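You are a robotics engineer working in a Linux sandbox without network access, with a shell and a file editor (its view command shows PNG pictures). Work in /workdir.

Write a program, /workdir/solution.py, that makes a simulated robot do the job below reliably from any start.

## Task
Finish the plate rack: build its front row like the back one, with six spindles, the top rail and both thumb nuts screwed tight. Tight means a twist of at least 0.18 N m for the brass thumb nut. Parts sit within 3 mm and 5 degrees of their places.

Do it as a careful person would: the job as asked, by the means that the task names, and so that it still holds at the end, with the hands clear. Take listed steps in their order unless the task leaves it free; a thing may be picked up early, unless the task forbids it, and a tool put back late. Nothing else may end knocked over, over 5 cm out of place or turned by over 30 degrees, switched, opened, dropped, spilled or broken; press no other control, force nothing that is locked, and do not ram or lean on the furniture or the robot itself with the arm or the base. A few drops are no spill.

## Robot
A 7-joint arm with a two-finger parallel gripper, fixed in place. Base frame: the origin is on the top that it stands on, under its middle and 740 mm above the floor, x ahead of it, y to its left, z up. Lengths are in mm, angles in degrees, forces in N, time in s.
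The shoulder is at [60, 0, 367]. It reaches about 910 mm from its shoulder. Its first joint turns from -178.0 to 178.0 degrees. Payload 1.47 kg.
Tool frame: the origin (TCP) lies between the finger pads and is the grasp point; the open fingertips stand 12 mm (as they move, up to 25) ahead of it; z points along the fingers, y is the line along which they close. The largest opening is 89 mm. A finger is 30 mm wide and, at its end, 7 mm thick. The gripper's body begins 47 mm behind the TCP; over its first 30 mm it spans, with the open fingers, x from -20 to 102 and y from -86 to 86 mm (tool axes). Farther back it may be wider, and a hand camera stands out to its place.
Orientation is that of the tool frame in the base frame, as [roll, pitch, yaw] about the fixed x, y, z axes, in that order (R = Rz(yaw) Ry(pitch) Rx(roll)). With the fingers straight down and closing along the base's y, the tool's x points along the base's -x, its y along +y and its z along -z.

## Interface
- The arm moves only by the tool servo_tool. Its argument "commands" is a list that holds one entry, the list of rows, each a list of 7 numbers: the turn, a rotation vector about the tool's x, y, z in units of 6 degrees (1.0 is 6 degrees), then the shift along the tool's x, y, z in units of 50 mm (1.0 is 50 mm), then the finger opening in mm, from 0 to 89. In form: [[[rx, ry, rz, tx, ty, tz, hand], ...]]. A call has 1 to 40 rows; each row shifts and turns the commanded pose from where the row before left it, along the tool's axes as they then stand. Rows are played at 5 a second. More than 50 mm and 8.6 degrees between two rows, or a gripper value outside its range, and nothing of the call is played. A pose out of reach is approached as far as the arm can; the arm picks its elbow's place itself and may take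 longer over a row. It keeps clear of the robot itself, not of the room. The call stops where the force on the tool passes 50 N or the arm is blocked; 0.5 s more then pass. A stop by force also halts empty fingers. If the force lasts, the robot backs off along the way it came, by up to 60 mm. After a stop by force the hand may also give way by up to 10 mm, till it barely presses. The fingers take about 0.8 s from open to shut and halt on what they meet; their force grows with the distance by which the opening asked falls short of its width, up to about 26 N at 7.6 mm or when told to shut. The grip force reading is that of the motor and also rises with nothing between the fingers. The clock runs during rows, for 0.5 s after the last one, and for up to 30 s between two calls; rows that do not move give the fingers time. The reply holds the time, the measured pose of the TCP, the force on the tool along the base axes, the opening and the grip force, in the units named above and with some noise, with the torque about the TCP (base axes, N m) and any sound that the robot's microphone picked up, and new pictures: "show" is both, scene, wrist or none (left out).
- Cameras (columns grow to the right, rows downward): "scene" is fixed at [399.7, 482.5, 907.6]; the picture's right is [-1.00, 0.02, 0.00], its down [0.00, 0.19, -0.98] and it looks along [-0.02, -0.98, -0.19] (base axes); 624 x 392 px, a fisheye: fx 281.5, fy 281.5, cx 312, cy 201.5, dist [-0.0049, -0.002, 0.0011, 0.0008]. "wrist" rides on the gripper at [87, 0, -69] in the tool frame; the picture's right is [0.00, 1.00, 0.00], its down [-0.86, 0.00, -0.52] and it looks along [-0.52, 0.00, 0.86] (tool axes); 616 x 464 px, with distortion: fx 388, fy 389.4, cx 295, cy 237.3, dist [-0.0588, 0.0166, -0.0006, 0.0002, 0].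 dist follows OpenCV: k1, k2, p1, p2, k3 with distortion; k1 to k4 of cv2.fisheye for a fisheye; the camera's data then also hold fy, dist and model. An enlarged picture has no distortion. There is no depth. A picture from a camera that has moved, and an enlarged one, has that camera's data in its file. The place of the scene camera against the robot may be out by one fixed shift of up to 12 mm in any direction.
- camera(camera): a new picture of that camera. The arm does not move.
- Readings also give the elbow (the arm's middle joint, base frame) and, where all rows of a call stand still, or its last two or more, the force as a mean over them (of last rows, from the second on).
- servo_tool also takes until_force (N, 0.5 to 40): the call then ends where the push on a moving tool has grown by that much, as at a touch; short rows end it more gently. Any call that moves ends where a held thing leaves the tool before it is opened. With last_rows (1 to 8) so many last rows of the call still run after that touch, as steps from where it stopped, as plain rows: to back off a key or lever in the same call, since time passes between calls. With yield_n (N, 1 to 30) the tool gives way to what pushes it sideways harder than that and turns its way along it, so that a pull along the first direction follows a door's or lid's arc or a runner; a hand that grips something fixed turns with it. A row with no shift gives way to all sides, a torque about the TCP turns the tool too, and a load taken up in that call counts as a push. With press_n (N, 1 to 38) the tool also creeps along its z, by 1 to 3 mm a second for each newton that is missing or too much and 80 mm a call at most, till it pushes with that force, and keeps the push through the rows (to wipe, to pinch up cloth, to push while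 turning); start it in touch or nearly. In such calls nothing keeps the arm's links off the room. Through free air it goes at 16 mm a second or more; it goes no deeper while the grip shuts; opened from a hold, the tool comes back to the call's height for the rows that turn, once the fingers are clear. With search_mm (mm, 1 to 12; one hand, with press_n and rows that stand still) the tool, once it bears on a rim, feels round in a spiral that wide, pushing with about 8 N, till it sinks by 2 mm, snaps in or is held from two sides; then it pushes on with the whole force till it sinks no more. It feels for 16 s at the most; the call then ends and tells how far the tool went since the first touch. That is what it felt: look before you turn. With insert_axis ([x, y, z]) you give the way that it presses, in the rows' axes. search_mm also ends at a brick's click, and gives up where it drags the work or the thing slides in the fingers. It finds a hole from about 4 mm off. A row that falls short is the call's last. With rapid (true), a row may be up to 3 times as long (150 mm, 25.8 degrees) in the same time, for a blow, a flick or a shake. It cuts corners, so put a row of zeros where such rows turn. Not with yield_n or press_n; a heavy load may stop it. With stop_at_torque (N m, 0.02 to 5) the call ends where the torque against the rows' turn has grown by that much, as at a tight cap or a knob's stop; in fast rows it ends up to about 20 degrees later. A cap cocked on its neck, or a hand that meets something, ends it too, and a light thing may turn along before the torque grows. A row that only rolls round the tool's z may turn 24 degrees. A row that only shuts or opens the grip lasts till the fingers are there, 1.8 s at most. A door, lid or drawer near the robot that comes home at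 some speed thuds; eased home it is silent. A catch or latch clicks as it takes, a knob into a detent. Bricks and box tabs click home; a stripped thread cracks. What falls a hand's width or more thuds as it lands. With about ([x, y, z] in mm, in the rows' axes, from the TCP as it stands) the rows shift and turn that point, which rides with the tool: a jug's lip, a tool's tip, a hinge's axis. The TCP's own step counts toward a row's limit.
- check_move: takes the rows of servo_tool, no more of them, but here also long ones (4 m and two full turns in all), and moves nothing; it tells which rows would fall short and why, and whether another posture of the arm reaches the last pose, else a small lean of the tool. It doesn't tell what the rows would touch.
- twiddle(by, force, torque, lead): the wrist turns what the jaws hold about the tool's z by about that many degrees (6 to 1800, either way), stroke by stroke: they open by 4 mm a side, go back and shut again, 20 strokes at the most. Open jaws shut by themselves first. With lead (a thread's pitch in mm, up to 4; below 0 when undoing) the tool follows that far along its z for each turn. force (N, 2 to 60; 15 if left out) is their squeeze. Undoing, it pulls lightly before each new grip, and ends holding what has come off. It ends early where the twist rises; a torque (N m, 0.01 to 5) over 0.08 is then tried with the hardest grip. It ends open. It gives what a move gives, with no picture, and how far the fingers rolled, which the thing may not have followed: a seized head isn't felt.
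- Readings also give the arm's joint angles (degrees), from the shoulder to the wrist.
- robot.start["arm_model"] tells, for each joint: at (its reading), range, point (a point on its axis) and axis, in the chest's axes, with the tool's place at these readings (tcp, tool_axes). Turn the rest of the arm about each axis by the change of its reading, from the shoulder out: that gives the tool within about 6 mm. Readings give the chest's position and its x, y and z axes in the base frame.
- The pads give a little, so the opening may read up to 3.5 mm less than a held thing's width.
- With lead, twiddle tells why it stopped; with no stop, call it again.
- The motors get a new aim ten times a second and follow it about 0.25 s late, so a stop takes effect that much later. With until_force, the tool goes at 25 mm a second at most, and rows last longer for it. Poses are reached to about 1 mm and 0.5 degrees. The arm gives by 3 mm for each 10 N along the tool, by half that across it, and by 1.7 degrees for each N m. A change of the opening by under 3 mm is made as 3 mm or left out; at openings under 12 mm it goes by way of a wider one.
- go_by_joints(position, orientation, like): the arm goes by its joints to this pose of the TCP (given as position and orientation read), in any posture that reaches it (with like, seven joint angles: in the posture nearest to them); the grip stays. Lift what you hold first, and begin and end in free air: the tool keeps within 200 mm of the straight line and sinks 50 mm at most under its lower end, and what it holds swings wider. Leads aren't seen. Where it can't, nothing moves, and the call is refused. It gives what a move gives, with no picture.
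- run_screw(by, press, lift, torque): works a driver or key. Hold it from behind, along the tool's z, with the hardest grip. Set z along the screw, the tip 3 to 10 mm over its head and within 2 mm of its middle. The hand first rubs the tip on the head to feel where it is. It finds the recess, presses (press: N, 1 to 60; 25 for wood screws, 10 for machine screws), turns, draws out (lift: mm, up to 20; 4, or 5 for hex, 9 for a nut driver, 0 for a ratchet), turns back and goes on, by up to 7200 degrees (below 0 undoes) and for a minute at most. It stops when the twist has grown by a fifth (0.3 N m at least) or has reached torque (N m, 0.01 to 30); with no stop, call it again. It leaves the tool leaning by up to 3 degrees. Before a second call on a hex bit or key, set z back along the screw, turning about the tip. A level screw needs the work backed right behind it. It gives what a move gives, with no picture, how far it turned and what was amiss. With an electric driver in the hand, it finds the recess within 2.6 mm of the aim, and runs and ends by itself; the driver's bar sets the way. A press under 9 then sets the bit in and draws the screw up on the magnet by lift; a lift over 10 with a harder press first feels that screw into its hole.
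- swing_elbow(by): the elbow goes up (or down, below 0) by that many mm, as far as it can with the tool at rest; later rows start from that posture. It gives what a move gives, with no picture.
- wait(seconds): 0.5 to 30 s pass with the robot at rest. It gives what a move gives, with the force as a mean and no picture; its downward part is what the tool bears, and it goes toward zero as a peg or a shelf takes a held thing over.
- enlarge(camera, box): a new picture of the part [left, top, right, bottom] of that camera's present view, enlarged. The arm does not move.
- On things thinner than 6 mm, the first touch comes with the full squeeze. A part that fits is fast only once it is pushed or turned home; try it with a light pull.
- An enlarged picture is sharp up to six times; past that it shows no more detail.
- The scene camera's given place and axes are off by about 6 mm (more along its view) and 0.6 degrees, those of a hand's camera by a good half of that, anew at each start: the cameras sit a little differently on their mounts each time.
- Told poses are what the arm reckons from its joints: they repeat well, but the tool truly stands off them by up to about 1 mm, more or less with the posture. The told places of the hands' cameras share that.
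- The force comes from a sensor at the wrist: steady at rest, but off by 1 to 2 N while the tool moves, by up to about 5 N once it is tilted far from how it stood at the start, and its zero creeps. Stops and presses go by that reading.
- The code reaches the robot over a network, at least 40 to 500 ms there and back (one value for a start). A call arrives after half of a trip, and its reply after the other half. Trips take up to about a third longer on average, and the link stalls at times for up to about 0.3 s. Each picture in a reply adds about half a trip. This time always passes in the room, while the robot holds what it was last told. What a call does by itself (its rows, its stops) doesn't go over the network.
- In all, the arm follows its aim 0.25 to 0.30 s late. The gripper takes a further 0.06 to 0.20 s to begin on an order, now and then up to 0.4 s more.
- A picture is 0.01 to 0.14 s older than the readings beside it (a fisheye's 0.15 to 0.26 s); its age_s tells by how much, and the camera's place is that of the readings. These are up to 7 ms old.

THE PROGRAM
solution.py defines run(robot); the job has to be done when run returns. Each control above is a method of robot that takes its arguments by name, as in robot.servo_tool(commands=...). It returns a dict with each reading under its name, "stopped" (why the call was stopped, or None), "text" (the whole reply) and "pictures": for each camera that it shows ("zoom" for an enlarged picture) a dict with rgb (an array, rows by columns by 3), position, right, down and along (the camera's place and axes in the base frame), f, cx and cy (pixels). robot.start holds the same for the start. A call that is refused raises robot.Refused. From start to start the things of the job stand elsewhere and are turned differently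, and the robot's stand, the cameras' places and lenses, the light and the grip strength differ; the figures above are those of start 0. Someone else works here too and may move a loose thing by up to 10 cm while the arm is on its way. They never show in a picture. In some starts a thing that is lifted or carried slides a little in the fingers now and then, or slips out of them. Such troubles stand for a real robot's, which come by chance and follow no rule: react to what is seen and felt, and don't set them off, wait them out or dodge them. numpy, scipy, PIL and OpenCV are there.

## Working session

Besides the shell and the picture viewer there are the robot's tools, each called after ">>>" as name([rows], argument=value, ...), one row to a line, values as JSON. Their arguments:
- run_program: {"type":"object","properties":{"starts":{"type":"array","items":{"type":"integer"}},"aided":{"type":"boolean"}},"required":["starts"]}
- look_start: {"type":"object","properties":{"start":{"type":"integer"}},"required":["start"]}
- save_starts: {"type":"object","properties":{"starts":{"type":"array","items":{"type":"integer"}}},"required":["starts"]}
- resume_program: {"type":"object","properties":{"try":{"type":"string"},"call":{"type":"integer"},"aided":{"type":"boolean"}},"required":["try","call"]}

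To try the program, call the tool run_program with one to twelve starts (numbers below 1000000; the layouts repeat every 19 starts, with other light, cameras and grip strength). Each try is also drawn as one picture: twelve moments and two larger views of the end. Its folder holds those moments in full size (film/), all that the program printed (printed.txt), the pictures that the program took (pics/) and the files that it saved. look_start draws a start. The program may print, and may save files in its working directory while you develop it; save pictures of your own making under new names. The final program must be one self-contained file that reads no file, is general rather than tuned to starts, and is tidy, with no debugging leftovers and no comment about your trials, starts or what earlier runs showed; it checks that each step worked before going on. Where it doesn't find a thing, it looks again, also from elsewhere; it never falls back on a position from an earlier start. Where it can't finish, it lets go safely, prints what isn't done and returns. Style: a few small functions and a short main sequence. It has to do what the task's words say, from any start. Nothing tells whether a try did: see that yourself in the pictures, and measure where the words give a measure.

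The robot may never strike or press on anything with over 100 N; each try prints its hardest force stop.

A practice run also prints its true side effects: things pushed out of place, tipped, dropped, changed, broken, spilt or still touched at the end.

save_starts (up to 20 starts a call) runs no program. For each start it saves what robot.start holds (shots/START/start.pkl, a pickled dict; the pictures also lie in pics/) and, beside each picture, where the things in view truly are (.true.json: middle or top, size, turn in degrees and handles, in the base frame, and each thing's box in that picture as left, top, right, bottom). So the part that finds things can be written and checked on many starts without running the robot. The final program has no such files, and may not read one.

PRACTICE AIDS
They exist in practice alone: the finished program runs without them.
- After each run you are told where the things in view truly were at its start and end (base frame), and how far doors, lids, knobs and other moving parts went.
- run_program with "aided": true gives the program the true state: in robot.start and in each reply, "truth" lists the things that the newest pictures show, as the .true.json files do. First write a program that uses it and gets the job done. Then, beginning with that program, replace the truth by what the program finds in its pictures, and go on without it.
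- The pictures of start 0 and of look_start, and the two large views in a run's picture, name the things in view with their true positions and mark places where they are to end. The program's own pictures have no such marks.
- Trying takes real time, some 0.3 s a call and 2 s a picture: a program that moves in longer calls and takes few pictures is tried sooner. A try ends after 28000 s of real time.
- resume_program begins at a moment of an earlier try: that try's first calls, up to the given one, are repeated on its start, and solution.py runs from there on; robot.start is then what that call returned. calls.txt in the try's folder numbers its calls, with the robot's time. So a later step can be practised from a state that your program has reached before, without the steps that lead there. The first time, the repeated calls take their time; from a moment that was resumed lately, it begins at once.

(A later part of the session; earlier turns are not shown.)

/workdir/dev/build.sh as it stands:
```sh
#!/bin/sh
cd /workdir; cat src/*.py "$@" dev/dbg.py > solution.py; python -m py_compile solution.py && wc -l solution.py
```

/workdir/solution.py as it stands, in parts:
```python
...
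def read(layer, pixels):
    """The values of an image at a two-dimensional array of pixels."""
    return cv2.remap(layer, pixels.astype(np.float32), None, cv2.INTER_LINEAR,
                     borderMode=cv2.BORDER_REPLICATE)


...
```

```bash
cd /workdir; cat src/g_handling.py src/h_recovery.py src/i_job.py
```

```text
# ---------------------------------------------------------------- taking and placing

SHIFTS = [pose(p) for p in grid(*[np.arange(-9, 10, 1.5)] * 2).reshape(-1, 3)]
PROBES = [(0, 0), (0, 0), (1.2, 0), (-1.2, 0), (0, 0), (0, 1), (0, -1), (2.4, 0), (-2.4, 0), (0, 0), (4, 0), (-4, 0)]


def rise(arm, kit):
    arm.move(*way_up(arm, kit))


def between_pads(held, kind):
    """The pose that a part takes as the pads centre it and square it up."""
    pinched = np.array([0, 0, kind.size[2] - 9])
    squared = pose(apply(held, pinched) * (1, 0, 1), np.degrees(np.cross(held[:3, 1], (0, np.sign(held[1, 1]), 0))))
    return squared @ pose(-held[:3, 3]) @ held @ pose(-pinched)


def close_on(arm, kit, kind, part, grasp, extra=0.0):
    """Comes straight down to a grasp, or up to extra beyond it until the fingertips touch, and grips."""
    arm.place(raised(grasp, min(kind.hover - 15, arm.aim[2, 3] - grasp[2, 3])))
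    if arm.feel_down(arm.tool[2, 3] - grasp[2, 3] + extra, 5 if extra else 8, 2 if extra else 5):
        log('touched', arm.tool[2, 3] - grasp[2, 3])
        if arm.tool[2, 3] > grasp[2, 3] + 3:
            kit.blocked.append(grasp)
            raise Trouble(f"the hand did not get down to the {kind.name}")
        arm.move(raised(arm.aim, 0.5))
    arm.grip(0)
    if abs(arm.reading["opening"] - kind.size[1]) > 3.5:
        raise Trouble(f"the fingers missed the {kind.name}")
    arm.load, arm.origin, arm.slid = kind, part, False
    arm.held = between_pads(inverse(arm.tool) @ part, kind)


def hover_over(arm, kit, kind, part, goal):
    """Brings the open hand over a part; returns the grasp that it then stands over."""
    grasp = choose_grasp(arm, kit, kind, part, goal)
    if grasp is None:
        raise Trouble(f"the {kind.name} is out of reach")
    arm.move(overhead(kit, raised(grasp, kind.hover)))
    arm.level_elbow()
    arm.move(raised(grasp, kind.hover))
    return grasp


def take(arm, kit, kind, part, goal):
    """Measures a loose part from close by and grips it."""
    kit.forget(part)
    kit.suspect = part
    grasp = hover_over(arm, kit, kind, part, goal)
    part = part @ upright((0, 0, 0), angle_about(part[:3, 2], part[:3, 1], -grasp[:3, 1]))
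    seen, support = refit([arm.look()], kind.outline, part, part @ SHIFTS, (2, 2, 0.02, 0.2, 0.05, 1))
    log('hover', kind.name, round(support, 2), (inverse(part) @ seen)[:3, 3])
    if support < 0.4:
        raise Trouble(f"the {kind.name} is not where it was")
    close_on(arm, kit, kind, seen, seen @ inverse(part) @ grasp)


def see_gap(arm):
    return arm.zoom(apply(arm.tool, (3, 0, 0)), 75)


def see_length(arm):
    return arm.zoom(apply(arm.tool, UP * 115), 180)


def watch_spindle(arm):
    """A view of the finger gap; the held spindle is measured anew if it seems to have slid."""
    gap, before = see_gap(arm), arm.part
    changed = np.corrcoef(top_pattern(gap, before), arm.pattern)[0, 1] < 0.55
    slid = follow_top(gap, before) if changed else before
    if slid is not before:
        views = [gap, see_length(arm)]
        fits = [fit_outline(views, Spindle.outline, T, IN_HAND, 1.2) for T in (before, slid)] + [follow_tip(views, slid)]
        best = np.argmax([share + bonus for (_, share), bonus in zip(fits, (0.07, 0.05, 0))])
        log('SLID', best, (inverse(before) @ slid)[:3, 3], np.round([f[1] * 100 for f in fits]), (inverse(before) @ fits[best][0])[:3, 3], truth_off(Spindle, fits[best][0]))
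        if best:
            arm.held, arm.slid = inverse(arm.tool) @ fits[best][0], True
    arm.pattern = top_pattern(gap, arm.part)
    return gap


def feel_spindle(arm, kit):
    """Touches the base with the held spindle to learn how far it stands out, and looks for both its ends."""
    surface = kit.rack[2, 3] + BASE_TOP
    if arm.feel_down(arm.tool[2, 3] - surface - SPINDLE_LENGTH + 26, 4, 1.3):
        log('felt', round(surface - arm.part[2, 3], 1))
        arm.held = inverse(arm.tool) @ raised(arm.part, surface - arm.part[2, 3])
    arm.lift(surface + 14)
    views, moves = [see_gap(arm), see_length(arm)], slides(np.arange(-16, 16, 0.4), [0], [0])
    guess = arm.part @ moves[np.argmax(top_support(views[0], arm.part, moves))]
    fits = [fit_outline(views, Spindle.outline, arm.part, IN_HAND, 1.2), follow_tip(views, guess), follow_tip(views, arm.part)]
    seen = max(fits, key=lambda fit: fit[1])[0]
    log('felt spindle', np.round([f[1] * 100 for f in fits]), (inverse(arm.part) @ guess)[0, 3].round(1), (inverse(arm.part) @ seen)[:3, 3], truth_off(Spindle, seen))
    arm.held, arm.pattern, arm.slid = inverse(arm.tool) @ seen, top_pattern(views[0], seen), False


def measure_spindle(arm, kit, doubtful):
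    """Measures the held spindle; by touch as well if it has slid, is in doubt or is not seen clearly."""
    gap = watch_spindle(arm)
    views = [gap, arm.zoom(arm.part[:3, 3], 70)]
    seen, share = fit_outline(views, Spindle.outline, arm.part, IN_HAND, 2.0)
    log('held spindle', round(share, 2), end_support(views[1], seen[None], 0), (inverse(arm.part) @ seen)[:3, 3], truth_off(Spindle, seen))
    if doubtful or arm.slid or share < 0.5 or end_support(views[1], seen[None], 0) < 0.12:
        return feel_spindle(arm, kit)
    arm.held, arm.pattern = inverse(arm.tool) @ seen, top_pattern(gap, seen)


def measure_held(arm, kit, doubtful):
    """Measures the part in the fingers. Its height there is taken as known unless it has slid."""
    kind, guess = arm.load, arm.part
    if kind is Spindle:
        return measure_spindle(arm, kit, doubtful)
    views = [arm.zoom(apply(guess, UP * 10), 75) if kind is Nut else arm.look()]
    seen, share = refit(views, kind.outline, guess, arm.tool @ kind.slides @ arm.held, IN_HAND)
    if distance(seen, guess) < 3:
        seen, share = fit_outline(views, kind.outline, guess, np.multiply(IN_HAND, (1, 1, 0.02, 1, 1, 1)))
    log('held', kind.name, round(share, 2), (inverse(guess) @ seen)[:3, 3], turn_of(inverse(guess) @ seen), truth_off(kind, seen))
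    if share > 0.45:
        arm.held = inverse(arm.tool) @ seen


def measure_socket(arm, goal):
    """The goal, moved to where the camera shows its hole or stud."""
    if arm.load is Rail:
        return goal
    view = arm.zoom(apply(goal, UP * arm.load.sink), 50)
    seen, share = refit([view], arm.load.socket, goal, goal @ SHIFTS, (3, 3, 0.01, 0.01, 0.01, 0.01))
    log('socket', round(share, 2), (inverse(goal) @ seen)[:3, 3])
    return seen if share > 0.6 else goal


def lower_into(arm, goal, sink):
    """Lowers the held part straight onto its goal; tells whether it went all the way."""
    arm.place(arm.bringing(raised(goal, sink + 4)), arm.held[:3, 3])
    short = sink + 4
    for force in arm.load.pushes:
        met = arm.feel_down(short + 1 + force, force, 1.3)
        short = arm.part[2, 3] - goal[2, 3]
        log('lowered', arm.load.name, met, round(short, 1), arm.reading['ft_force'])
        if not 3 < short < sink - force / 3:
            break
    return met and abs(short) < 3.5


def confirm(arm, kind, goal):
    """Backs off from a part that it has let go, and checks that it sits in its place."""
    arm.move(*[within_reach(raised(arm.aim, share * kind.hover)) for share in (0.5, 1)])
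    top = UP * kind.size[2]
    view = arm.look() if kind is Rail else arm.zoom(apply(goal, top), 60)
    seen, share = refit([view], kind.outline, goal, goal @ SHIFTS, (2, 2, 0.3, 0.2, 0.2, 1))
    log('confirm', kind.name, round(share, 2), apply(seen, top) - apply(goal, top), truth_off(kind, seen))
    if share < 0.35 or np.linalg.norm(apply(seen, top) - apply(goal, top)) > 3.5:
        raise Trouble(f"the {kind.name} does not sit in its place")
    return seen


def seat(arm, kit, goal):
    """Brings the held part into its place from a pose nearby, feeling round it if it meets a rim."""
    kind = arm.load
    for attempt, probe in enumerate(PROBES):
        before = arm.held
        measure_held(arm, kit, attempt % 3 == 1)
        if distance(before, arm.held) < 5:
            goal = measure_socket(arm, goal)
            if lower_into(arm, goal @ pose((*probe, 0)), kind.sink):
                arm.release()
                return confirm(arm, kind, goal)
        waiting = stand_off(kit, kind, goal)
        arm.lift(waiting[2, 3])
        arm.move(arm.bringing(waiting), step=12)
    raise Trouble(f"the {kind.name} does not go into its place")


def carry_spindle(arm, kit, place):
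    """Carries a spindle to its hole, watching it on the way; returns its goal there."""
    arm.pattern = top_pattern(see_gap(arm), arm.part)
    for _ in range(8):
        goal = choose_put(arm, kit, place)
        waiting = stand_off(kit, Spindle, goal)
        arm.lift(waiting[2, 3])
        way, held = arm.path(spindle_route(arm, kit, arm.bringing(waiting)), 12), arm.held
        while way:
            watch_spindle(arm)
            if distance(held, arm.held) > 5:
                break
            count = 1 + sum(distance(T @ held, arm.aim @ held) < 35 for T in way[:12])
            arm.move(*way[:count], step=15)
            way = way[count:]
        else:
            return goal
    raise Trouble("the spindle keeps sliding")


# ---------------------------------------------------------------- getting a lost part back

def ring(arm, kit, point, size=None):
    """Views of a point from up to four sides: whole pictures, or enlarged ones that are size mm wide."""
    arm.opening, views = 89, []
    for side in ((0, 15), (-90, -25), (0, -25), (90, -25)):
        tool = overhead(kit, viewpoint(arm, point, 340 if size else 400, *side))
        if arm.can_reach([tool]):
            arm.move(tool)
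            arm.level_elbow()
            views.append(arm.zoom(point, size) if size else arm.look())
    return views


def search(arm, kit, kind):
    """Looks for a part that is not accounted for: first where it was last, then all over the kit."""
    passed, fits = [middle_of(kind, T) for T in kit.known(kind)], [(None, 0.0)]
    places = [kit.suspect] + [kit.board @ pose((x, y, 0)) for y in (-50, -230, 110) for x in (-220, 220, 0)]
    for place in places:
        frame = upright((*place[:2, 3], kit.rack[2, 3]), 0)
        views = ring(arm, kit, apply(frame, UP * 40))
        guesses = spot_fallen(views, frame, kind, kit.boxes()) if len(views) > 1 else []
        log('search', kind.name, apply(inverse(kit.rack), frame[:3, 3]).round(), len(views), [apply(inverse(kit.rack), g[:3, 3]).round().tolist() for g in guesses[:4]])
        for _ in range(2):
            guesses = [T for T in guesses if all(distance(T, other) > 20 for other in passed)]
            views = ring(arm, kit, guesses[0][:3, 3], max(kind.size) + 70) if guesses else []
            if len(views) > 1:
                part, score = fit_fallen(views, kind, guesses[0], kit.boxes())
                passed.append(guesses[0])
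                fits += [(part, score)] * (not is_inside(middle_of(kind, part)[:3, 3], 2, kit.boxes()))
                if fits[-1][1] > 0.43:
                    return part
    part, score = max(fits, key=lambda fit: fit[1])
    if score < 0.33:
        raise Trouble(f"the {kind.name} was not found")
    return part


def set_down(arm, kit, rest):
    """Carries the held part over the kit to a resting place, feels it in and lets go."""
    kind, kit.suspect = arm.load, rest
    arm.move(*transfer(kit, kind, arm.aim, arm.bringing(rest)), step=20)
    seated = any(lower_into(arm, rest @ pose((*probe, 0)), HOLDER_TOP) for probe in PROBES[1:])
    arm.release()
    rise(arm, kit)
    if seated and elevation(rest[:3, 2]) > 89:
        kit.loose.append((kind, rest))


def set_right(arm, kit, kind, part):
    """Picks a fallen part up and sets it down more upright."""
    arm.grip(kind.size[1] + (4 if kind is Rail else 11))
    frame, grasp, rest = choose_regrasp(arm, kit, kind, part)
    arm.move(*column(kit, grasp)[::-1], raised(grasp, 25))
    close_on(arm, kit, kind, frame, grasp, 1.5)
    set_down(arm, kit, rest)


def recover(arm, kit, kind, goal):
    """Finds a missing part and, if need be, regrasps it until it can be taken to its goal."""
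    for _ in range(5):
        kit.fallen = [entry for entry in kit.fallen if entry[0] is not kind]
        part = kit.suspect = search(arm, kit, kind)
        if elevation(part[:3, 2]) > (55 if kind is Rail else 84) and choose_grasp(arm, kit, kind, part, goal) is not None:
            return part
        try:
            set_right(arm, kit, kind, part)
        except Trouble:
            kit.fallen.append((kind, part))
            raise
        if not kit.lacks(kind):
            return kit.parts(kind)[-1]
    raise Trouble(f"the {kind.name} does not stay upright")


def let_go(arm, kit):
    """Frees the hand after a trouble: what it holds goes back to where it came from."""
    if arm.opening == 0:
        kit.suspect = arm.tool
    try:
        if arm.load:
            set_down(arm, kit, arm.origin)
    except Trouble as trouble:
        print(f"While putting a part back, {trouble}.")
    if arm.opening == 0:
        arm.release()
    rise(arm, kit)


# ---------------------------------------------------------------- the job

def next_part(arm, kit, kind, goal, near):
    """The part to take next: a missing one if there is any, else the loose one nearest to a pose."""
    if kit.lacks(kind) and (kit.retries < 2 or not kit.parts(kind)):
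        return recover(arm, kit, kind, goal)
    return min(kit.parts(kind), key=lambda T: distance(T, near))


def fit_spindle(arm, kit, x):
    """Sets a spindle into a hole, unless an earlier attempt has left one standing in it."""
    place = pose((x, FRONT, HOLE_FLOOR))
    goal, mouth = kit.rack @ place, apply(kit.rack, (x, FRONT, BASE_TOP - 0.5))
    views = ring(arm, kit, apply(goal, UP * 90), 240) if kit.retries else []
    filled = views and not is_empty(views, mouth, 6)
    if not filled or find_standing(views, goal) is None:
        log('HOLE', 'filled' if filled else 'free')
        near = kit.rack @ pose((np.sign(x) * 500, -10, 0))
        part = recover(arm, kit, Spindle, goal) if filled else next_part(arm, kit, Spindle, goal, near)
        take(arm, kit, Spindle, part, goal)
        seat(arm, kit, carry_spindle(arm, kit, goal))
    kit.fitted.append((Spindle, place))


def right_spindles(arm, kit):
    """Checks that the new spindles stand upright enough for the rail, and rights one that does not."""
    recheck_rack(arm, kit)
    views = ring(arm, kit, apply(kit.rack, (0, FRONT, 100)))
    for goal in (kit.rack @ pose((x, FRONT, HOLE_FLOOR)) for x in ROW):
        spindle = find_standing(views, goal)
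        if spindle is not None and elevation(spindle[:3, 2]) < 89.1:
            grasp = hover_over(arm, kit, Spindle, goal, goal)
            close_on(arm, kit, Spindle, spindle, spindle @ inverse(goal) @ grasp)
            arm.move(grasp)
            arm.release()
            raise Trouble("a spindle leaned in its hole")


def put_on_top(arm, kit, kind, place):
    """Takes the rail or a nut up and over the rack and seats it."""
    recheck_rack(arm, kit)
    goal = kit.rack @ place
    take(arm, kit, kind, next_part(arm, kit, kind, goal, goal), goal)
    goal = choose_put(arm, kit, goal)
    arm.lift(arm.part[2, 3] + kind.hover)
    arm.move(overhead(kit, arm.aim), arm.bringing(stand_off(kit, kind, goal)), step=25)
    seen = seat(arm, kit, goal)
    kit.fitted.append((kind, pose(apply(inverse(kit.rack), seen[:3, 3]))))


def screw_down(arm, kit):
    """Screws the nut that was put on last down until it is tight, and then gives it a firm last twist."""
    nut, travel = kit.rack @ kit.fitted[-1][1], STUD_TIP - NUT_LEAD_IN - RAIL_TOP
    tools = turned(pointing_down(apply(nut, UP * (FINGERTIP + 4)), 0), Nut.symmetry)
    tool = tools[np.argmin(awkwardness(raised(tools, 4), kit, Nut.opening) + (posture(tools)[2][2] / 60) ** 2)]
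    arm.opening = Nut.opening
    arm.move(raised(tool, 34))
    for _ in range(6):
        arm.place(raised(tool, -min(kit.wound, travel)))
        tight, rolled = arm.screw(1800, TIGHT_TORQUE)
        kit.wound += rolled / 360 * THREAD_PITCH
        if tight:
            break
    else:
        raise Trouble("the thumb nut does not get tight")
    if kit.wound < 0.8 * travel:
        raise Trouble("the thumb nut jams before it is down")
    arm.place(raised(tool, -travel))
    arm.screw(240, FINAL_TORQUE)
    kit.wound = 0.0


def persist(arm, kit, step, *details):
    """Does a step and lifts the hand clear; after a trouble it frees the hand and tries again."""
    for kit.retries in range(ATTEMPTS):
        try:
            if kit.retries:
                recheck_rack(arm, kit)
            step(arm, kit, *details)
            return rise(arm, kit)
        except (Trouble, arm.robot.Refused) as trouble:
            print(f"Trouble: {trouble}.")
            log('TROUBLE', trouble, apply(inverse(kit.rack), arm.tool[:3, 3]).round(), odd_things())
            let_go(arm, kit)
    raise Trouble(f"{ATTEMPTS} attempts failed")


def run(robot):
    steps = [("finding the parts", take_stock)]
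    steps += [(f"spindle {k + 1}", fit_spindle, ROW[k]) for k in (2, 1, 0, 3, 4, 5)]
    steps += [("checking the spindles", right_spindles)]
    steps += [("the top rail", put_on_top, Rail, pose((0, FRONT, RAIL_TOP - RAIL_HEIGHT)))]
    for side, x in (("first", -POST), ("second", POST)):
        steps += [(f"putting on the {side} nut", put_on_top, Nut, pose((x, FRONT, STUD_TIP - NUT_LEAD_IN))),
                  (f"tightening the {side} nut", screw_down)]
    arm = Arm(robot)
    try:
        kit = locate_rack(arm)
        while steps:
            persist(arm, kit, *steps[0][1:])
            steps.pop(0)
        recheck_rack(arm, kit)
        print("The front row is built and both thumb nuts are tight.")
    except (Trouble, robot.Refused) as trouble:
        print(f"Stopped, because {trouble}. Not done: {', '.join(step[0] for step in steps)}.")
```

```bash
cd /workdir; cp -r src dev/src_v9; dev/build.sh; cat dev/lg.sh
```

```text
1769 solution.py
#!/bin/sh
# usage: lg.sh run [pattern]
for d in /workdir/runs/$1*; do echo "== $d"; grep -E "${2:-SLID|EXC|Trouble|Error|!|HIGH|then|AFTER| at }" $d/log.txt | grep -v "twiddle" | cut -c1-${W:-200} | tail -${N:-14}; done
```

>>> run_program(starts=[177,183,184,185,186,187,188,189,190,191,192,193], aided=true)

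```text
start 177: the program ran to its end; ended at 876 s after 438 calls; force stops 0; side effects: none; picture: runs/054_start177/film.png
truly, at the start (base frame, mm): plate rack middle [350.0, 406.0, 111.0], turned -90.0 degrees; maple spindle middle [277.0, 646.0, 100.0], turned -90.0 degrees; maple spindle middle [347.0, 646.0, 100.0], turned -90.0 degrees; maple spindle middle [417.0, 646.0, 100.0], turned -90.0 degrees; maple spindle middle [274.0, 166.0, 100.0], turned -90.0 degrees; maple spindle middle [344.0, 166.0, 100.0], turned -90.0 degrees; maple spindle middle [414.0, 166.0, 100.0], turned -90.0 degrees; walnut top rail middle [195.0, 407.0, 33.0], turned -90.0 degrees; brass thumb nut middle [199.0, 167.0, 22.0], turned -90.0 degrees; plate rack kit board middle [315.0, 406.0, 19.0], turned -90.0 degrees
truly, at the end (base frame, mm): plate rack middle [349.0, 406.0, 111.0], turned -90.0 degrees; maple spindle middle [290.0, 469.0, 104.0], turned -120.0 degrees; maple spindle middle [290.0, 427.0, 104.0], turned -120.0 degrees; maple spindle middle [290.0, 511.0, 104.0], turned -105.0 degrees; maple spindle middle [289.0, 343.0, 104.0], turned -90.0 degrees; maple spindle middle [289.0, 385.0, 104.0], turned -76.0 degrees; maple spindle middle [289.0, 301.0, 104.0], turned -76.0 degrees; walnut top rail middle [290.0, 406.0, 183.0], turned -90.0 degrees; brass thumb nut middle [290.0, 553.0, 200.0], turned -106.0 degrees; brass thumb nut middle [288.0, 259.0, 200.0], turned -75.0 degrees; plate rack kit board middle [315.0, 406.0, 19.0], turned -90.0 degrees
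The front row is built and both thumb nuts are tight.
end 438 876.1

start 183: the program ran to its end; ended at 985 s after 512 calls; force stops 0; side effects: none; picture: runs/054_start183/film.png
truly, at the start (base frame, mm): plate rack middle [582.0, 87.0, 231.0], turned 87.0 degrees; maple spindle middle [644.0, -157.0, 220.0], turned 87.0 degrees; maple spindle middle [574.0, -153.0, 220.0], turned 87.0 degrees; maple spindle middle [504.0, -150.0, 220.0], turned 87.0 degrees; maple spindle middle [669.0, 322.0, 220.0], turned 87.0 degrees; maple spindle middle [599.0, 326.0, 220.0], turned 87.0 degrees; maple spindle middle [529.0, 330.0, 220.0], turned 87.0 degrees; walnut top rail middle [737.0, 79.0, 153.0], turned 87.0 degrees; brass thumb nut middle [710.0, -177.0, 142.0], turned 154.0 degrees; brass thumb nut middle [744.0, 319.0, 142.0], turned 87.0 degrees; cup hinge middle [380.0, -283.0, 142.0], turned 92.0 degrees; cup hinge middle [430.0, -285.0, 142.0], turned 85.0 degrees; cup hinge middle [328.0, -287.0, 142.0], turned 93.0 degrees
truly, at the end (base frame, mm): plate rack middle [581.0, 86.0, 231.0], turned 87.0 degrees; maple spindle middle [638.0, 20.0, 224.0], turned 131.0 degrees; maple spindle middle [640.0, 62.0, 224.0], turned 131.0 degrees; maple spindle middle [636.0, -22.0, 224.0], turned 72.0 degrees; maple spindle middle [645.0, 146.0, 224.0], turned 87.0 degrees; maple spindle middle [643.0, 104.0, 224.0], turned 86.0 degrees; maple spindle middle [647.0, 188.0, 224.0], turned 72.0 degrees; walnut top rail middle [642.0, 83.0, 303.0], turned 87.0 degrees; brass thumb nut middle [633.0, -64.0, 320.0], turned 151.0 degrees; brass thumb nut middle [649.0, 230.0, 320.0], turned 101.0 degrees; plate rack kit board middle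 [617.0, 85.0, 139.0], turned 87.0 degrees
Trouble: the fingers are empty.
The front row is built and both thumb nuts are tight.
end 512 984.7

start 184: the program ran to its end; ended at 847 s after 453 calls; force stops 0; side effects: none; picture: runs/054_start184/film.png
truly, at the start (base frame, mm): plate rack middle [589.0, 2.0, 111.0], turned -134.0 degrees; maple spindle middle [701.0, 227.0, 100.0], turned -134.0 degrees; maple spindle middle [751.0, 179.0, 100.0], turned -134.0 degrees; maple spindle middle [802.0, 130.0, 100.0], turned -134.0 degrees; maple spindle middle [369.0, -120.0, 100.0], turned -134.0 degrees; maple spindle middle [420.0, -168.0, 100.0], turned -134.0 degrees; maple spindle middle [470.0, -217.0, 100.0], turned -134.0 degrees; walnut top rail middle [477.0, 109.0, 33.0], turned -134.0 degrees; brass thumb nut middle [629.0, 288.0, 22.0], turned 123.0 degrees; brass thumb nut middle [315.0, -68.0, 22.0], turned -134.0 degrees; plate rack kit board middle [564.0, 26.0, 19.0], turned -134.0 degrees
truly, at the end (base frame, mm): plate rack middle [589.0, 2.0, 111.0], turned -134.0 degrees; maple spindle middle [589.0, 89.0, 104.0], turned -146.0 degrees; maple spindle middle [560.0, 59.0, 104.0], turned -164.0 degrees; maple spindle middle [619.0, 119.0, 104.0], turned -164.0 degrees; maple spindle middle [502.0, -2.0, 104.0], turned -119.0 degrees; maple spindle middle [531.0, 28.0, 104.0], turned -104.0 degrees; maple spindle middle [473.0, -32.0, 104.0], turned -104.0 degrees; walnut top rail middle [546.0, 44.0, 183.0], turned -134.0 degrees; brass thumb nut middle [648.0, 149.0, 200.0], turned 105.0 degrees; brass thumb nut middle [443.0, -62.0, 200.0], turned -122.0 degrees; plate rack kit board middle [564.0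, 26.0, 19.0], turned -134.0 degrees
The front row is built and both thumb nuts are tight.
end 453 846.5

start 185: the program ran to its end; ended at 928 s after 459 calls; force stops 0; side effects: none; picture: runs/054_start185/film.png
truly, at the start (base frame, mm): plate rack middle [467.0, -317.0, 111.0], turned -179.0 degrees; maple spindle middle [707.0, -240.0, 100.0], turned -179.0 degrees; maple spindle middle [707.0, -310.0, 100.0], turned -179.0 degrees; maple spindle middle [708.0, -379.0, 100.0], turned -179.0 degrees; maple spindle middle [227.0, -245.0, 100.0], turned -179.0 degrees; maple spindle middle [227.0, -315.0, 100.0], turned -179.0 degrees; maple spindle middle [228.0, -385.0, 100.0], turned -179.0 degrees; walnut top rail middle [466.0, -162.0, 33.0], turned -179.0 degrees; brass thumb nut middle [724.0, -155.0, 22.0], turned -76.0 degrees; brass thumb nut middle [226.0, -170.0, 22.0], turned -179.0 degrees; plate rack kit board middle [467.0, -282.0, 19.0], turned -179.0 degrees
truly, at the end (base frame, mm): plate rack middle [467.0, -317.0, 111.0], turned -180.0 degrees; maple spindle middle [530.0, -256.0, 104.0], turned 148.0 degrees; maple spindle middle [488.0, -257.0, 104.0], turned 151.0 degrees; maple spindle middle [572.0, -256.0, 104.0], turned 156.0 degrees; maple spindle middle [404.0, -258.0, 104.0], turned -165.0 degrees; maple spindle middle [446.0, -257.0, 104.0], turned -166.0 degrees; maple spindle middle [362.0, -258.0, 104.0], turned -165.0 degrees; walnut top rail middle [466.0, -257.0, 183.0], turned -180.0 degrees; brass thumb nut middle [614.0, -256.0, 200.0], turned -92.0 degrees; brass thumb nut middle [320.0, -258.0, 200.0], turned -152.0 degrees; plate rack kit board middle [467.0, -282.0, 19.0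], turned -179.0 degrees
The front row is built and both thumb nuts are tight.
end 459 927.8

start 186: the program ran to its end; ended at 1085 s after 458 calls; force stops 0; side effects: none; picture: runs/054_start186/film.png
truly, at the start (base frame, mm): plate rack middle [585.0, 88.0, 231.0], turned 87.0 degrees; maple spindle middle [646.0, -156.0, 220.0], turned 87.0 degrees; maple spindle middle [576.0, -152.0, 220.0], turned 87.0 degrees; maple spindle middle [506.0, -148.0, 220.0], turned 87.0 degrees; maple spindle middle [674.0, 323.0, 220.0], turned 87.0 degrees; maple spindle middle [604.0, 327.0, 220.0], turned 87.0 degrees; maple spindle middle [534.0, 331.0, 220.0], turned 87.0 degrees; walnut top rail middle [740.0, 79.0, 153.0], turned 87.0 degrees; brass thumb nut middle [721.0, -161.0, 142.0], turned 87.0 degrees; brass thumb nut middle [749.0, 319.0, 142.0], turned 87.0 degrees
truly, at the end (base frame, mm): plate rack middle [585.0, 88.0, 231.0], turned 86.0 degrees; maple spindle middle [641.0, 21.0, 224.0], turned 131.0 degrees; maple spindle middle [643.0, 63.0, 224.0], turned 131.0 degrees; maple spindle middle [638.0, -21.0, 224.0], turned 72.0 degrees; maple spindle middle [648.0, 147.0, 224.0], turned 86.0 degrees; maple spindle middle [646.0, 105.0, 224.0], turned 86.0 degrees; maple spindle middle [651.0, 189.0, 224.0], turned 66.0 degrees; walnut top rail middle [644.0, 85.0, 303.0], turned 86.0 degrees; brass thumb nut middle [636.0, -63.0, 320.0], turned 82.0 degrees; brass thumb nut middle [654.0, 231.0, 320.0], turned 95.0 degrees; plate rack kit board middle [620.0, 86.0, 139.0], turned 87.0 degrees
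The front row is built and both thumb nuts are tight.
end 458 1084.0

start 187: the program ran to its end; ended at 976 s after 446 calls; force stops 0; side effects: none; picture: runs/054_start187/film.png
truly, at the start (base frame, mm): plate rack middle [550.0, 68.0, 111.0], turned -135.0 degrees; maple spindle middle [665.0, 292.0, 100.0], turned -135.0 degrees; maple spindle middle [714.0, 243.0, 100.0], turned -135.0 degrees; maple spindle middle [764.0, 194.0, 100.0], turned -135.0 degrees; maple spindle middle [328.0, -50.0, 100.0], turned -135.0 degrees; maple spindle middle [378.0, -99.0, 100.0], turned -135.0 degrees; maple spindle middle [427.0, -148.0, 100.0], turned -135.0 degrees; walnut top rail middle [439.0, 177.0, 33.0], turned -135.0 degrees; brass thumb nut middle [611.0, 345.0, 22.0], turned -135.0 degrees; brass thumb nut middle [274.0, 3.0, 22.0], turned -135.0 degrees; plate rack kit board middle [525.0, 93.0, 19.0], turned -135.0 degrees
truly, at the end (base frame, mm): plate rack middle [549.0, 69.0, 111.0], turned -135.0 degrees; maple spindle middle [551.0, 156.0, 104.0], turned -166.0 degrees; maple spindle middle [521.0, 126.0, 104.0], turned -165.0 degrees; maple spindle middle [580.0, 185.0, 104.0], turned -149.0 degrees; maple spindle middle [462.0, 66.0, 104.0], turned -121.0 degrees; maple spindle middle [492.0, 96.0, 104.0], turned -121.0 degrees; maple spindle middle [432.0, 36.0, 104.0], turned -105.0 degrees; walnut top rail middle [507.0, 110.0, 183.0], turned -135.0 degrees; brass thumb nut middle [610.0, 215.0, 200.0], turned -149.0 degrees; brass thumb nut middle [403.0, 6.0, 200.0], turned -108.0 degrees; plate rack kit board middle [525.0, 93.0, 19.0], turned -135.0 degrees
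The front row is built and both thumb nuts are tight.
end 446 974.7

start 188: the program ran to its end; ended at 936 s after 451 calls; force stops 0; side effects: none; picture: runs/054_start188/film.png
truly, at the start (base frame, mm): plate rack middle [414.0, 417.0, 111.0], turned -89.0 degrees; maple spindle middle [335.0, 656.0, 100.0], turned -89.0 degrees; maple spindle middle [405.0, 657.0, 100.0], turned -89.0 degrees; maple spindle middle [475.0, 658.0, 100.0], turned -89.0 degrees; maple spindle middle [343.0, 176.0, 100.0], turned -89.0 degrees; maple spindle middle [413.0, 177.0, 100.0], turned -89.0 degrees; maple spindle middle [483.0, 178.0, 100.0], turned -89.0 degrees; walnut top rail middle [259.0, 415.0, 33.0], turned -89.0 degrees; brass thumb nut middle [276.0, 636.0, 22.0], turned 37.0 degrees; brass thumb nut middle [268.0, 175.0, 22.0], turned -89.0 degrees; plate rack kit board middle [379.0, 417.0, 19.0], turned -89.0 degrees
truly, at the end (base frame, mm): plate rack middle [413.0, 417.0, 111.0], turned -89.0 degrees; maple spindle middle [352.0, 479.0, 104.0], turned -104.0 degrees; maple spindle middle [352.0, 437.0, 104.0], turned -14.0 degrees; maple spindle middle [352.0, 521.0, 104.0], turned -119.0 degrees; maple spindle middle [354.0, 353.0, 104.0], turned -75.0 degrees; maple spindle middle [353.0, 395.0, 104.0], turned -75.0 degrees; maple spindle middle [354.0, 311.0, 104.0], turned -59.0 degrees; walnut top rail middle [353.0, 417.0, 183.0], turned -89.0 degrees; brass thumb nut middle [351.0, 563.0, 200.0], turned 15.0 degrees; brass thumb nut middle [355.0, 269.0, 200.0], turned -76.0 degrees; plate rack kit board middle [379.0, 417.0, 19.0], turned -89.0 degrees
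The front row is built and both thumb nuts are tight.
end 451 935.3

start 189: the program ran to its end; ended at 935 s after 501 calls; force stops 0; side effects: none; picture: runs/054_start189/film.png
truly, at the start (base frame, mm): plate rack middle [344.0, 158.0, 111.0], turned -89.0 degrees; maple spindle middle [266.0, 398.0, 100.0], turned -89.0 degrees; maple spindle middle [336.0, 398.0, 100.0], turned -89.0 degrees; maple spindle middle [406.0, 399.0, 100.0], turned -89.0 degrees; maple spindle middle [271.0, -82.0, 100.0], turned -89.0 degrees; maple spindle middle [341.0, -82.0, 100.0], turned -89.0 degrees; maple spindle middle [411.0, -81.0, 100.0], turned -89.0 degrees; walnut top rail middle [189.0, 157.0, 33.0], turned -89.0 degrees; brass thumb nut middle [198.0, 412.0, 22.0], turned 54.0 degrees; brass thumb nut middle [196.0, -83.0, 22.0], turned -89.0 degrees; cup hinge middle [520.0, 535.0, 22.0], turned -94.0 degrees; plate rack kit board middle [309.0, 158.0, 19.0], turned -89.0 degrees; cup hinge middle [570.0, 533.0, 22.0], turned -88.0 degrees; cup hinge middle [517.0, 608.0, 22.0], turned -92.0 degrees; cup hinge middle [621.0, 537.0, 22.0], turned -87.0 degrees; cup hinge middle [569.0, 612.0, 22.0], turned -89.0 degrees
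truly, at the end (base frame, mm): plate rack middle [344.0, 158.0, 111.0], turned -89.0 degrees; maple spindle middle [283.0, 220.0, 104.0], turned -104.0 degrees; maple spindle middle [284.0, 178.0, 104.0], turned -104.0 degrees; maple spindle middle [283.0, 262.0, 104.0], turned -89.0 degrees; maple spindle middle [284.0, 95.0, 104.0], turned -45.0 degrees; maple spindle middle [284.0, 137.0, 104.0], turned -45.0 degrees; maple spindle middle [285.0, 53.0, 104.0], turned -32.0 degrees; walnut top rail middle [284.0, 157.0, 183.0], turned -90.0 degrees; brass thumb nut middle [282.0, 305.0, 200.0], turned 21.0 degrees; brass thumb nut middle [285.0, 11.0, 200.0], turned -101.0 degrees; plate rack kit board middle [309.0, 158.0, 19.0], turned -89.0 degrees
Trouble: the fingers are empty.
The front row is built and both thumb nuts are tight.
end 501 935.0

start 190: the program ran to its end; ended at 978 s after 503 calls; force stops 0; side effects: none; picture: runs/054_start190/film.png
truly, at the start (base frame, mm): plate rack middle [574.0, 78.0, 231.0], turned 90.0 degrees; maple spindle middle [648.0, -163.0, 220.0], turned 90.0 degrees; maple spindle middle [578.0, -162.0, 220.0], turned 90.0 degrees; maple spindle middle [508.0, -162.0, 220.0], turned 90.0 degrees; maple spindle middle [650.0, 317.0, 220.0], turned 90.0 degrees; maple spindle middle [580.0, 318.0, 220.0], turned 90.0 degrees; maple spindle middle [510.0, 318.0, 220.0], turned 90.0 degrees; walnut top rail middle [729.0, 77.0, 153.0], turned 90.0 degrees; brass thumb nut middle [723.0, -163.0, 142.0], turned 90.0 degrees; brass thumb nut middle [725.0, 317.0, 142.0], turned 90.0 degrees
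truly, at the end (base frame, mm): plate rack middle [574.0, 77.0, 231.0], turned 90.0 degrees; maple spindle middle [634.0, 14.0, 224.0], turned 135.0 degrees; maple spindle middle [634.0, 56.0, 224.0], turned 134.0 degrees; maple spindle middle [633.0, -28.0, 224.0], turned 75.0 degrees; maple spindle middle [634.0, 140.0, 224.0], turned 89.0 degrees; maple spindle middle [634.0, 98.0, 224.0], turned 89.0 degrees; maple spindle middle [635.0, 182.0, 224.0], turned 89.0 degrees; walnut top rail middle [634.0, 77.0, 303.0], turned 90.0 degrees; brass thumb nut middle [633.0, -70.0, 320.0], turned 93.0 degrees; brass thumb nut middle [635.0, 224.0, 320.0], turned 73.0 degrees; plate rack kit board middle [609.0, 77.0, 139.0], turned 90.0 degrees
Trouble: the fingers are empty.
The front row is built and both thumb nuts are tight.
end 503 977.3

start 191: the program ran to its end; ended at 900 s after 449 calls; force stops 0; side effects: none; picture: runs/054_start191/film.png
truly, at the start (base frame, mm): plate rack middle [562.0, 87.0, 231.0], turned 91.0 degrees; maple spindle middle [639.0, -152.0, 220.0], turned 91.0 degrees; maple spindle middle [569.0, -152.0, 220.0], turned 91.0 degrees; maple spindle middle [499.0, -153.0, 220.0], turned 91.0 degrees; maple spindle middle [635.0, 328.0, 220.0], turned 91.0 degrees; maple spindle middle [565.0, 327.0, 220.0], turned 91.0 degrees; maple spindle middle [495.0, 327.0, 220.0], turned 91.0 degrees; walnut top rail middle [717.0, 89.0, 153.0], turned 91.0 degrees; brass thumb nut middle [714.0, -151.0, 142.0], turned 91.0 degrees; brass thumb nut middle [710.0, 329.0, 142.0], turned 91.0 degrees; plate rack kit board middle [597.0, 88.0, 139.0], turned 91.0 degrees
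truly, at the end (base frame, mm): plate rack middle [562.0, 88.0, 231.0], turned 91.0 degrees; maple spindle middle [623.0, 26.0, 224.0], turned 136.0 degrees; maple spindle middle [622.0, 68.0, 224.0], turned 136.0 degrees; maple spindle middle [624.0, -16.0, 224.0], turned 78.0 degrees; maple spindle middle [621.0, 152.0, 224.0], turned 81.0 degrees; maple spindle middle [621.0, 110.0, 224.0], turned 88.0 degrees; maple spindle middle [620.0, 194.0, 224.0], turned 75.0 degrees; walnut top rail middle [621.0, 88.0, 303.0], turned 91.0 degrees; brass thumb nut middle [625.0, -58.0, 320.0], turned 94.0 degrees; brass thumb nut middle [619.0, 236.0, 320.0], turned 78.0 degrees; plate rack kit board middle [597.0, 88.0, 139.0], turned 91.0 degrees
The front row is built and both thumb nuts are tight.
end 449 900.0

start 192: the program ran to its end; ended at 1028 s after 453 calls; force stops 0; side effects: none; picture: runs/054_start192/film.png
truly, at the start (base frame, mm): plate rack middle [358.0, 155.0, 111.0], turned -92.0 degrees; maple spindle middle [292.0, 398.0, 100.0], turned -92.0 degrees; maple spindle middle [362.0, 395.0, 100.0], turned -92.0 degrees; maple spindle middle [432.0, 393.0, 100.0], turned -92.0 degrees; maple spindle middle [275.0, -82.0, 100.0], turned -92.0 degrees; maple spindle middle [344.0, -84.0, 100.0], turned -92.0 degrees; maple spindle middle [414.0, -87.0, 100.0], turned -92.0 degrees; walnut top rail middle [203.0, 161.0, 33.0], turned -92.0 degrees; brass thumb nut middle [217.0, 401.0, 22.0], turned -92.0 degrees; brass thumb nut middle [200.0, -79.0, 22.0], turned -92.0 degrees; plate rack kit board middle [323.0, 157.0, 19.0], turned -92.0 degrees; cup hinge middle [520.0, 535.0, 22.0], turned -94.0 degrees
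truly, at the end (base frame, mm): plate rack middle [358.0, 155.0, 111.0], turned -92.0 degrees; maple spindle middle [300.0, 220.0, 104.0], turned -106.0 degrees; maple spindle middle [299.0, 178.0, 104.0], turned -106.0 degrees; maple spindle middle [302.0, 262.0, 104.0], turned -92.0 degrees; maple spindle middle [296.0, 94.0, 104.0], turned -47.0 degrees; maple spindle middle [298.0, 136.0, 104.0], turned -48.0 degrees; maple spindle middle [295.0, 52.0, 104.0], turned -108.0 degrees; walnut top rail middle [299.0, 156.0, 183.0], turned -92.0 degrees; brass thumb nut middle [303.0, 304.0, 200.0], turned -106.0 degrees; brass thumb nut middle [293.0, 10.0, 200.0], turned -61.0 degrees; plate rack kit board middle [323.0, 157.0, 19.0], turned -92.0 degrees
The front row is built and both thumb nuts are tight.
end 453 1027.6

start 193: the program ran to its end; ended at 884 s after 468 calls; force stops 0; side effects: none; picture: runs/054_start193/film.png
truly, at the start (base frame, mm): plate rack middle [350.0, 427.0, 111.0], turned -93.0 degrees; maple spindle middle [289.0, 670.0, 100.0], turned -93.0 degrees; maple spindle middle [359.0, 667.0, 100.0], turned -93.0 degrees; maple spindle middle [428.0, 663.0, 100.0], turned -93.0 degrees; maple spindle middle [262.0, 191.0, 100.0], turned -93.0 degrees; maple spindle middle [332.0, 187.0, 100.0], turned -93.0 degrees; maple spindle middle [402.0, 183.0, 100.0], turned -93.0 degrees; walnut top rail middle [196.0, 435.0, 33.0], turned -93.0 degrees; brass thumb nut middle [214.0, 674.0, 22.0], turned -93.0 degrees; brass thumb nut middle [188.0, 195.0, 22.0], turned -93.0 degrees
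truly, at the end (base frame, mm): plate rack middle [350.0, 426.0, 111.0], turned -93.0 degrees; maple spindle middle [294.0, 493.0, 104.0], turned -123.0 degrees; maple spindle middle [292.0, 451.0, 104.0], turned -124.0 degrees; maple spindle middle [296.0, 535.0, 104.0], turned -124.0 degrees; maple spindle middle [287.0, 367.0, 104.0], turned -93.0 degrees; maple spindle middle [289.0, 409.0, 104.0], turned -93.0 degrees; maple spindle middle [285.0, 325.0, 104.0], turned -79.0 degrees; walnut top rail middle [291.0, 430.0, 183.0], turned -93.0 degrees; brass thumb nut middle [298.0, 576.0, 200.0], turned -128.0 degrees; brass thumb nut middle [283.0, 283.0, 200.0], turned -66.0 degrees; plate rack kit board middle [316.0, 429.0, 19.0], turned -93.0 degrees
The front row is built and both thumb nuts are tight.
end 468 883.3
```

```bash
cd /workdir; cat > dev/final.py <<'EOF'
"""Builds the final file: the sources without their log lines."""
import glob, re, sys
text = '\n\n'.join(open(f).read().strip('\n') + '\n' for f in sorted(glob.glob('/workdir/src/*.py')))
lines = [l for l in text.split('\n') if not re.match(r'\s*log\(', l)]
out = sys.argv[1] if len(sys.argv) > 1 else '/workdir/solution.py'
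open(out, 'w').write('\n'.join(lines))
compile('\n'.join(lines), out, 'exec')
print(len(lines), 'lines')
for k, l in enumerate(lines):
    if len(l) > 120: print(k + 1, len(l), l.strip()[:90])
EOF
python dev/final.py /tmp/final.py; python -m pyflakes /tmp/final.py; python -m pycodestyle --version; grep -c "^def \|^class \|    def " /tmp/final.py; dev/lg.sh 054 "TROUBLE|SLID|HIGH|calib"
```

```text
1644 lines
648 121 ends = cv2.createLineSegmentDetector().detect(cv2.normalize(view.light, None, 0, 255, cv2.
1064 121 + crowding(sight[..., :-2, :], 0, 10, kit.boxes()) / 3 + (depth - depth.min()) / 12 * (kin
1257 127 found = [T for T in find_level(views, middle, Holder) if np.all(abs(apply(inverse(middle),
1340 121 fits = [fit_outline(views, Spindle.outline, T, IN_HAND, 1.2) for T in (before, slid)] + [f
1356 127 fits = [fit_outline(views, Spindle.outline, arm.part, IN_HAND, 1.2), follow_tip(views, gue
1515 122 if elevation(part[:3, 2]) > (55 if kind is Rail else 84) and choose_grasp(arm, kit, kind, 
184
== /workdir/runs/054_start177
[30 48s] calib [10, 10, 10, 11, 11, 8, 7, 2, 6, 7, 10] 0.25 [-2.8 -2.8 -3.8] [ 0.   0.2 -0.5]
== /workdir/runs/054_start183
[32 56s] calib [11, 12, 10, 12, 12, 9, 3, 9, 8, 4, 1] 0.1 [-3.6 -3.3  3. ] [0.1 0.1 0.2]
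[333 394s] TROUBLE the fingers are empty [  -0. -155.  108.] [('rail', [0.0, -158.0, 19.0], -2, 0), ('nut', [-257.0, -142.0, 8.0], 67, 0), ('nut', [240.0, -150.0, 8.0], 0, 0)]
== /workdir/runs/054_start184
[34 50s] calib [11, 11, 11, 11, 11, 10, 7, 4, 6, 6, 11] 0.12 [ 0.2 -0.2 -6.1] [-0.3 -0.  -0.5]
== /workdir/runs/054_start185
[31 49s] calib [11, 10, 11, 11, 11, 8, 7, 3, 6, 6, 10] 0.12 [  1.4   0.  -10.5] [ 0.2 -0.1  0. ]
== /workdir/runs/054_start186
[26 49s] calib [9, 9, 11, 12, 12, 10, 4, 9, 8, 5, 1] 0.12 [ 2.2  1.2 -3.6] [-0.4  0.1  0.1]
== /workdir/runs/054_start187
[35 73s] calib [12, 11, 11, 11, 11, 8, 7, 2, 6, 6, 10] 0.14 [ 0.8 -1.4  1.2] [-0.3  0.1  0.1]
== /workdir/runs/054_start188
[25 44s] calib [11, 10, 11, 11, 11, 8, 7, 3, 6, 6, 10] 0.17 [ 1.5  1.  -7.2] [ 0.2  0.1 -0.1]
== /workdir/runs/054_start189
[30 46s] calib [12, 12, 12, 10, 10, 11, 6, 2, 9, 2, 10] 0.09 [ 0.1 -1.2  8.6] [ 0.  -0.   0.2]
[412 629s] TROUBLE the fingers are empty [273. -86. 233.] [('rail', [-0.0, -60.0, 169.0], -1, 0), ('nut', [-147.0, -61.0, 186.0], 110, 0), ('nut', [261.0, -111.0, 8.0], 2, 0)]
== /workdir/runs/054_start190
[29 44s] calib [10, 12, 10, 12, 12, 9, 3, 9, 8, 5, 2] 0.13 [-0.4  3.9 -0.8] [-0.3 -0.4  0.4]
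[353 428s] TROUBLE the fingers are empty [-240. -146.   30.] [('rail', [-1.0, -60.0, 169.0], 0, 0), ('nut', [-167.0, -119.0, 8.0], -2, 0), ('nut', [239.0, -150.0, 8.0], 0, 0)]
== /workdir/runs/054_start191
[27 43s] calib [10, 12, 10, 12, 12, 9, 3, 9, 8, 5, 2] 0.14 [-0.8 -1.3 -8.9] [-0.3 -0.1 -0.1]
== /workdir/runs/054_start192
[31 58s] calib [10, 10, 12, 10, 11, 9, 9, 2, 9, 3, 11] 0.15 [-2.2 -1.4 -9.6] [0.2 0.1 0.2]
== /workdir/runs/054_start193
[28 44s] calib [11, 11, 10, 12, 12, 7, 7, 2, 5, 8, 10] 0.21 [ 1.3 -4.1 -5.6] [ 0.1  0.5 -0.1]
python3.13: No module named pyflakes
python3.13: No module named pycodestyle
```

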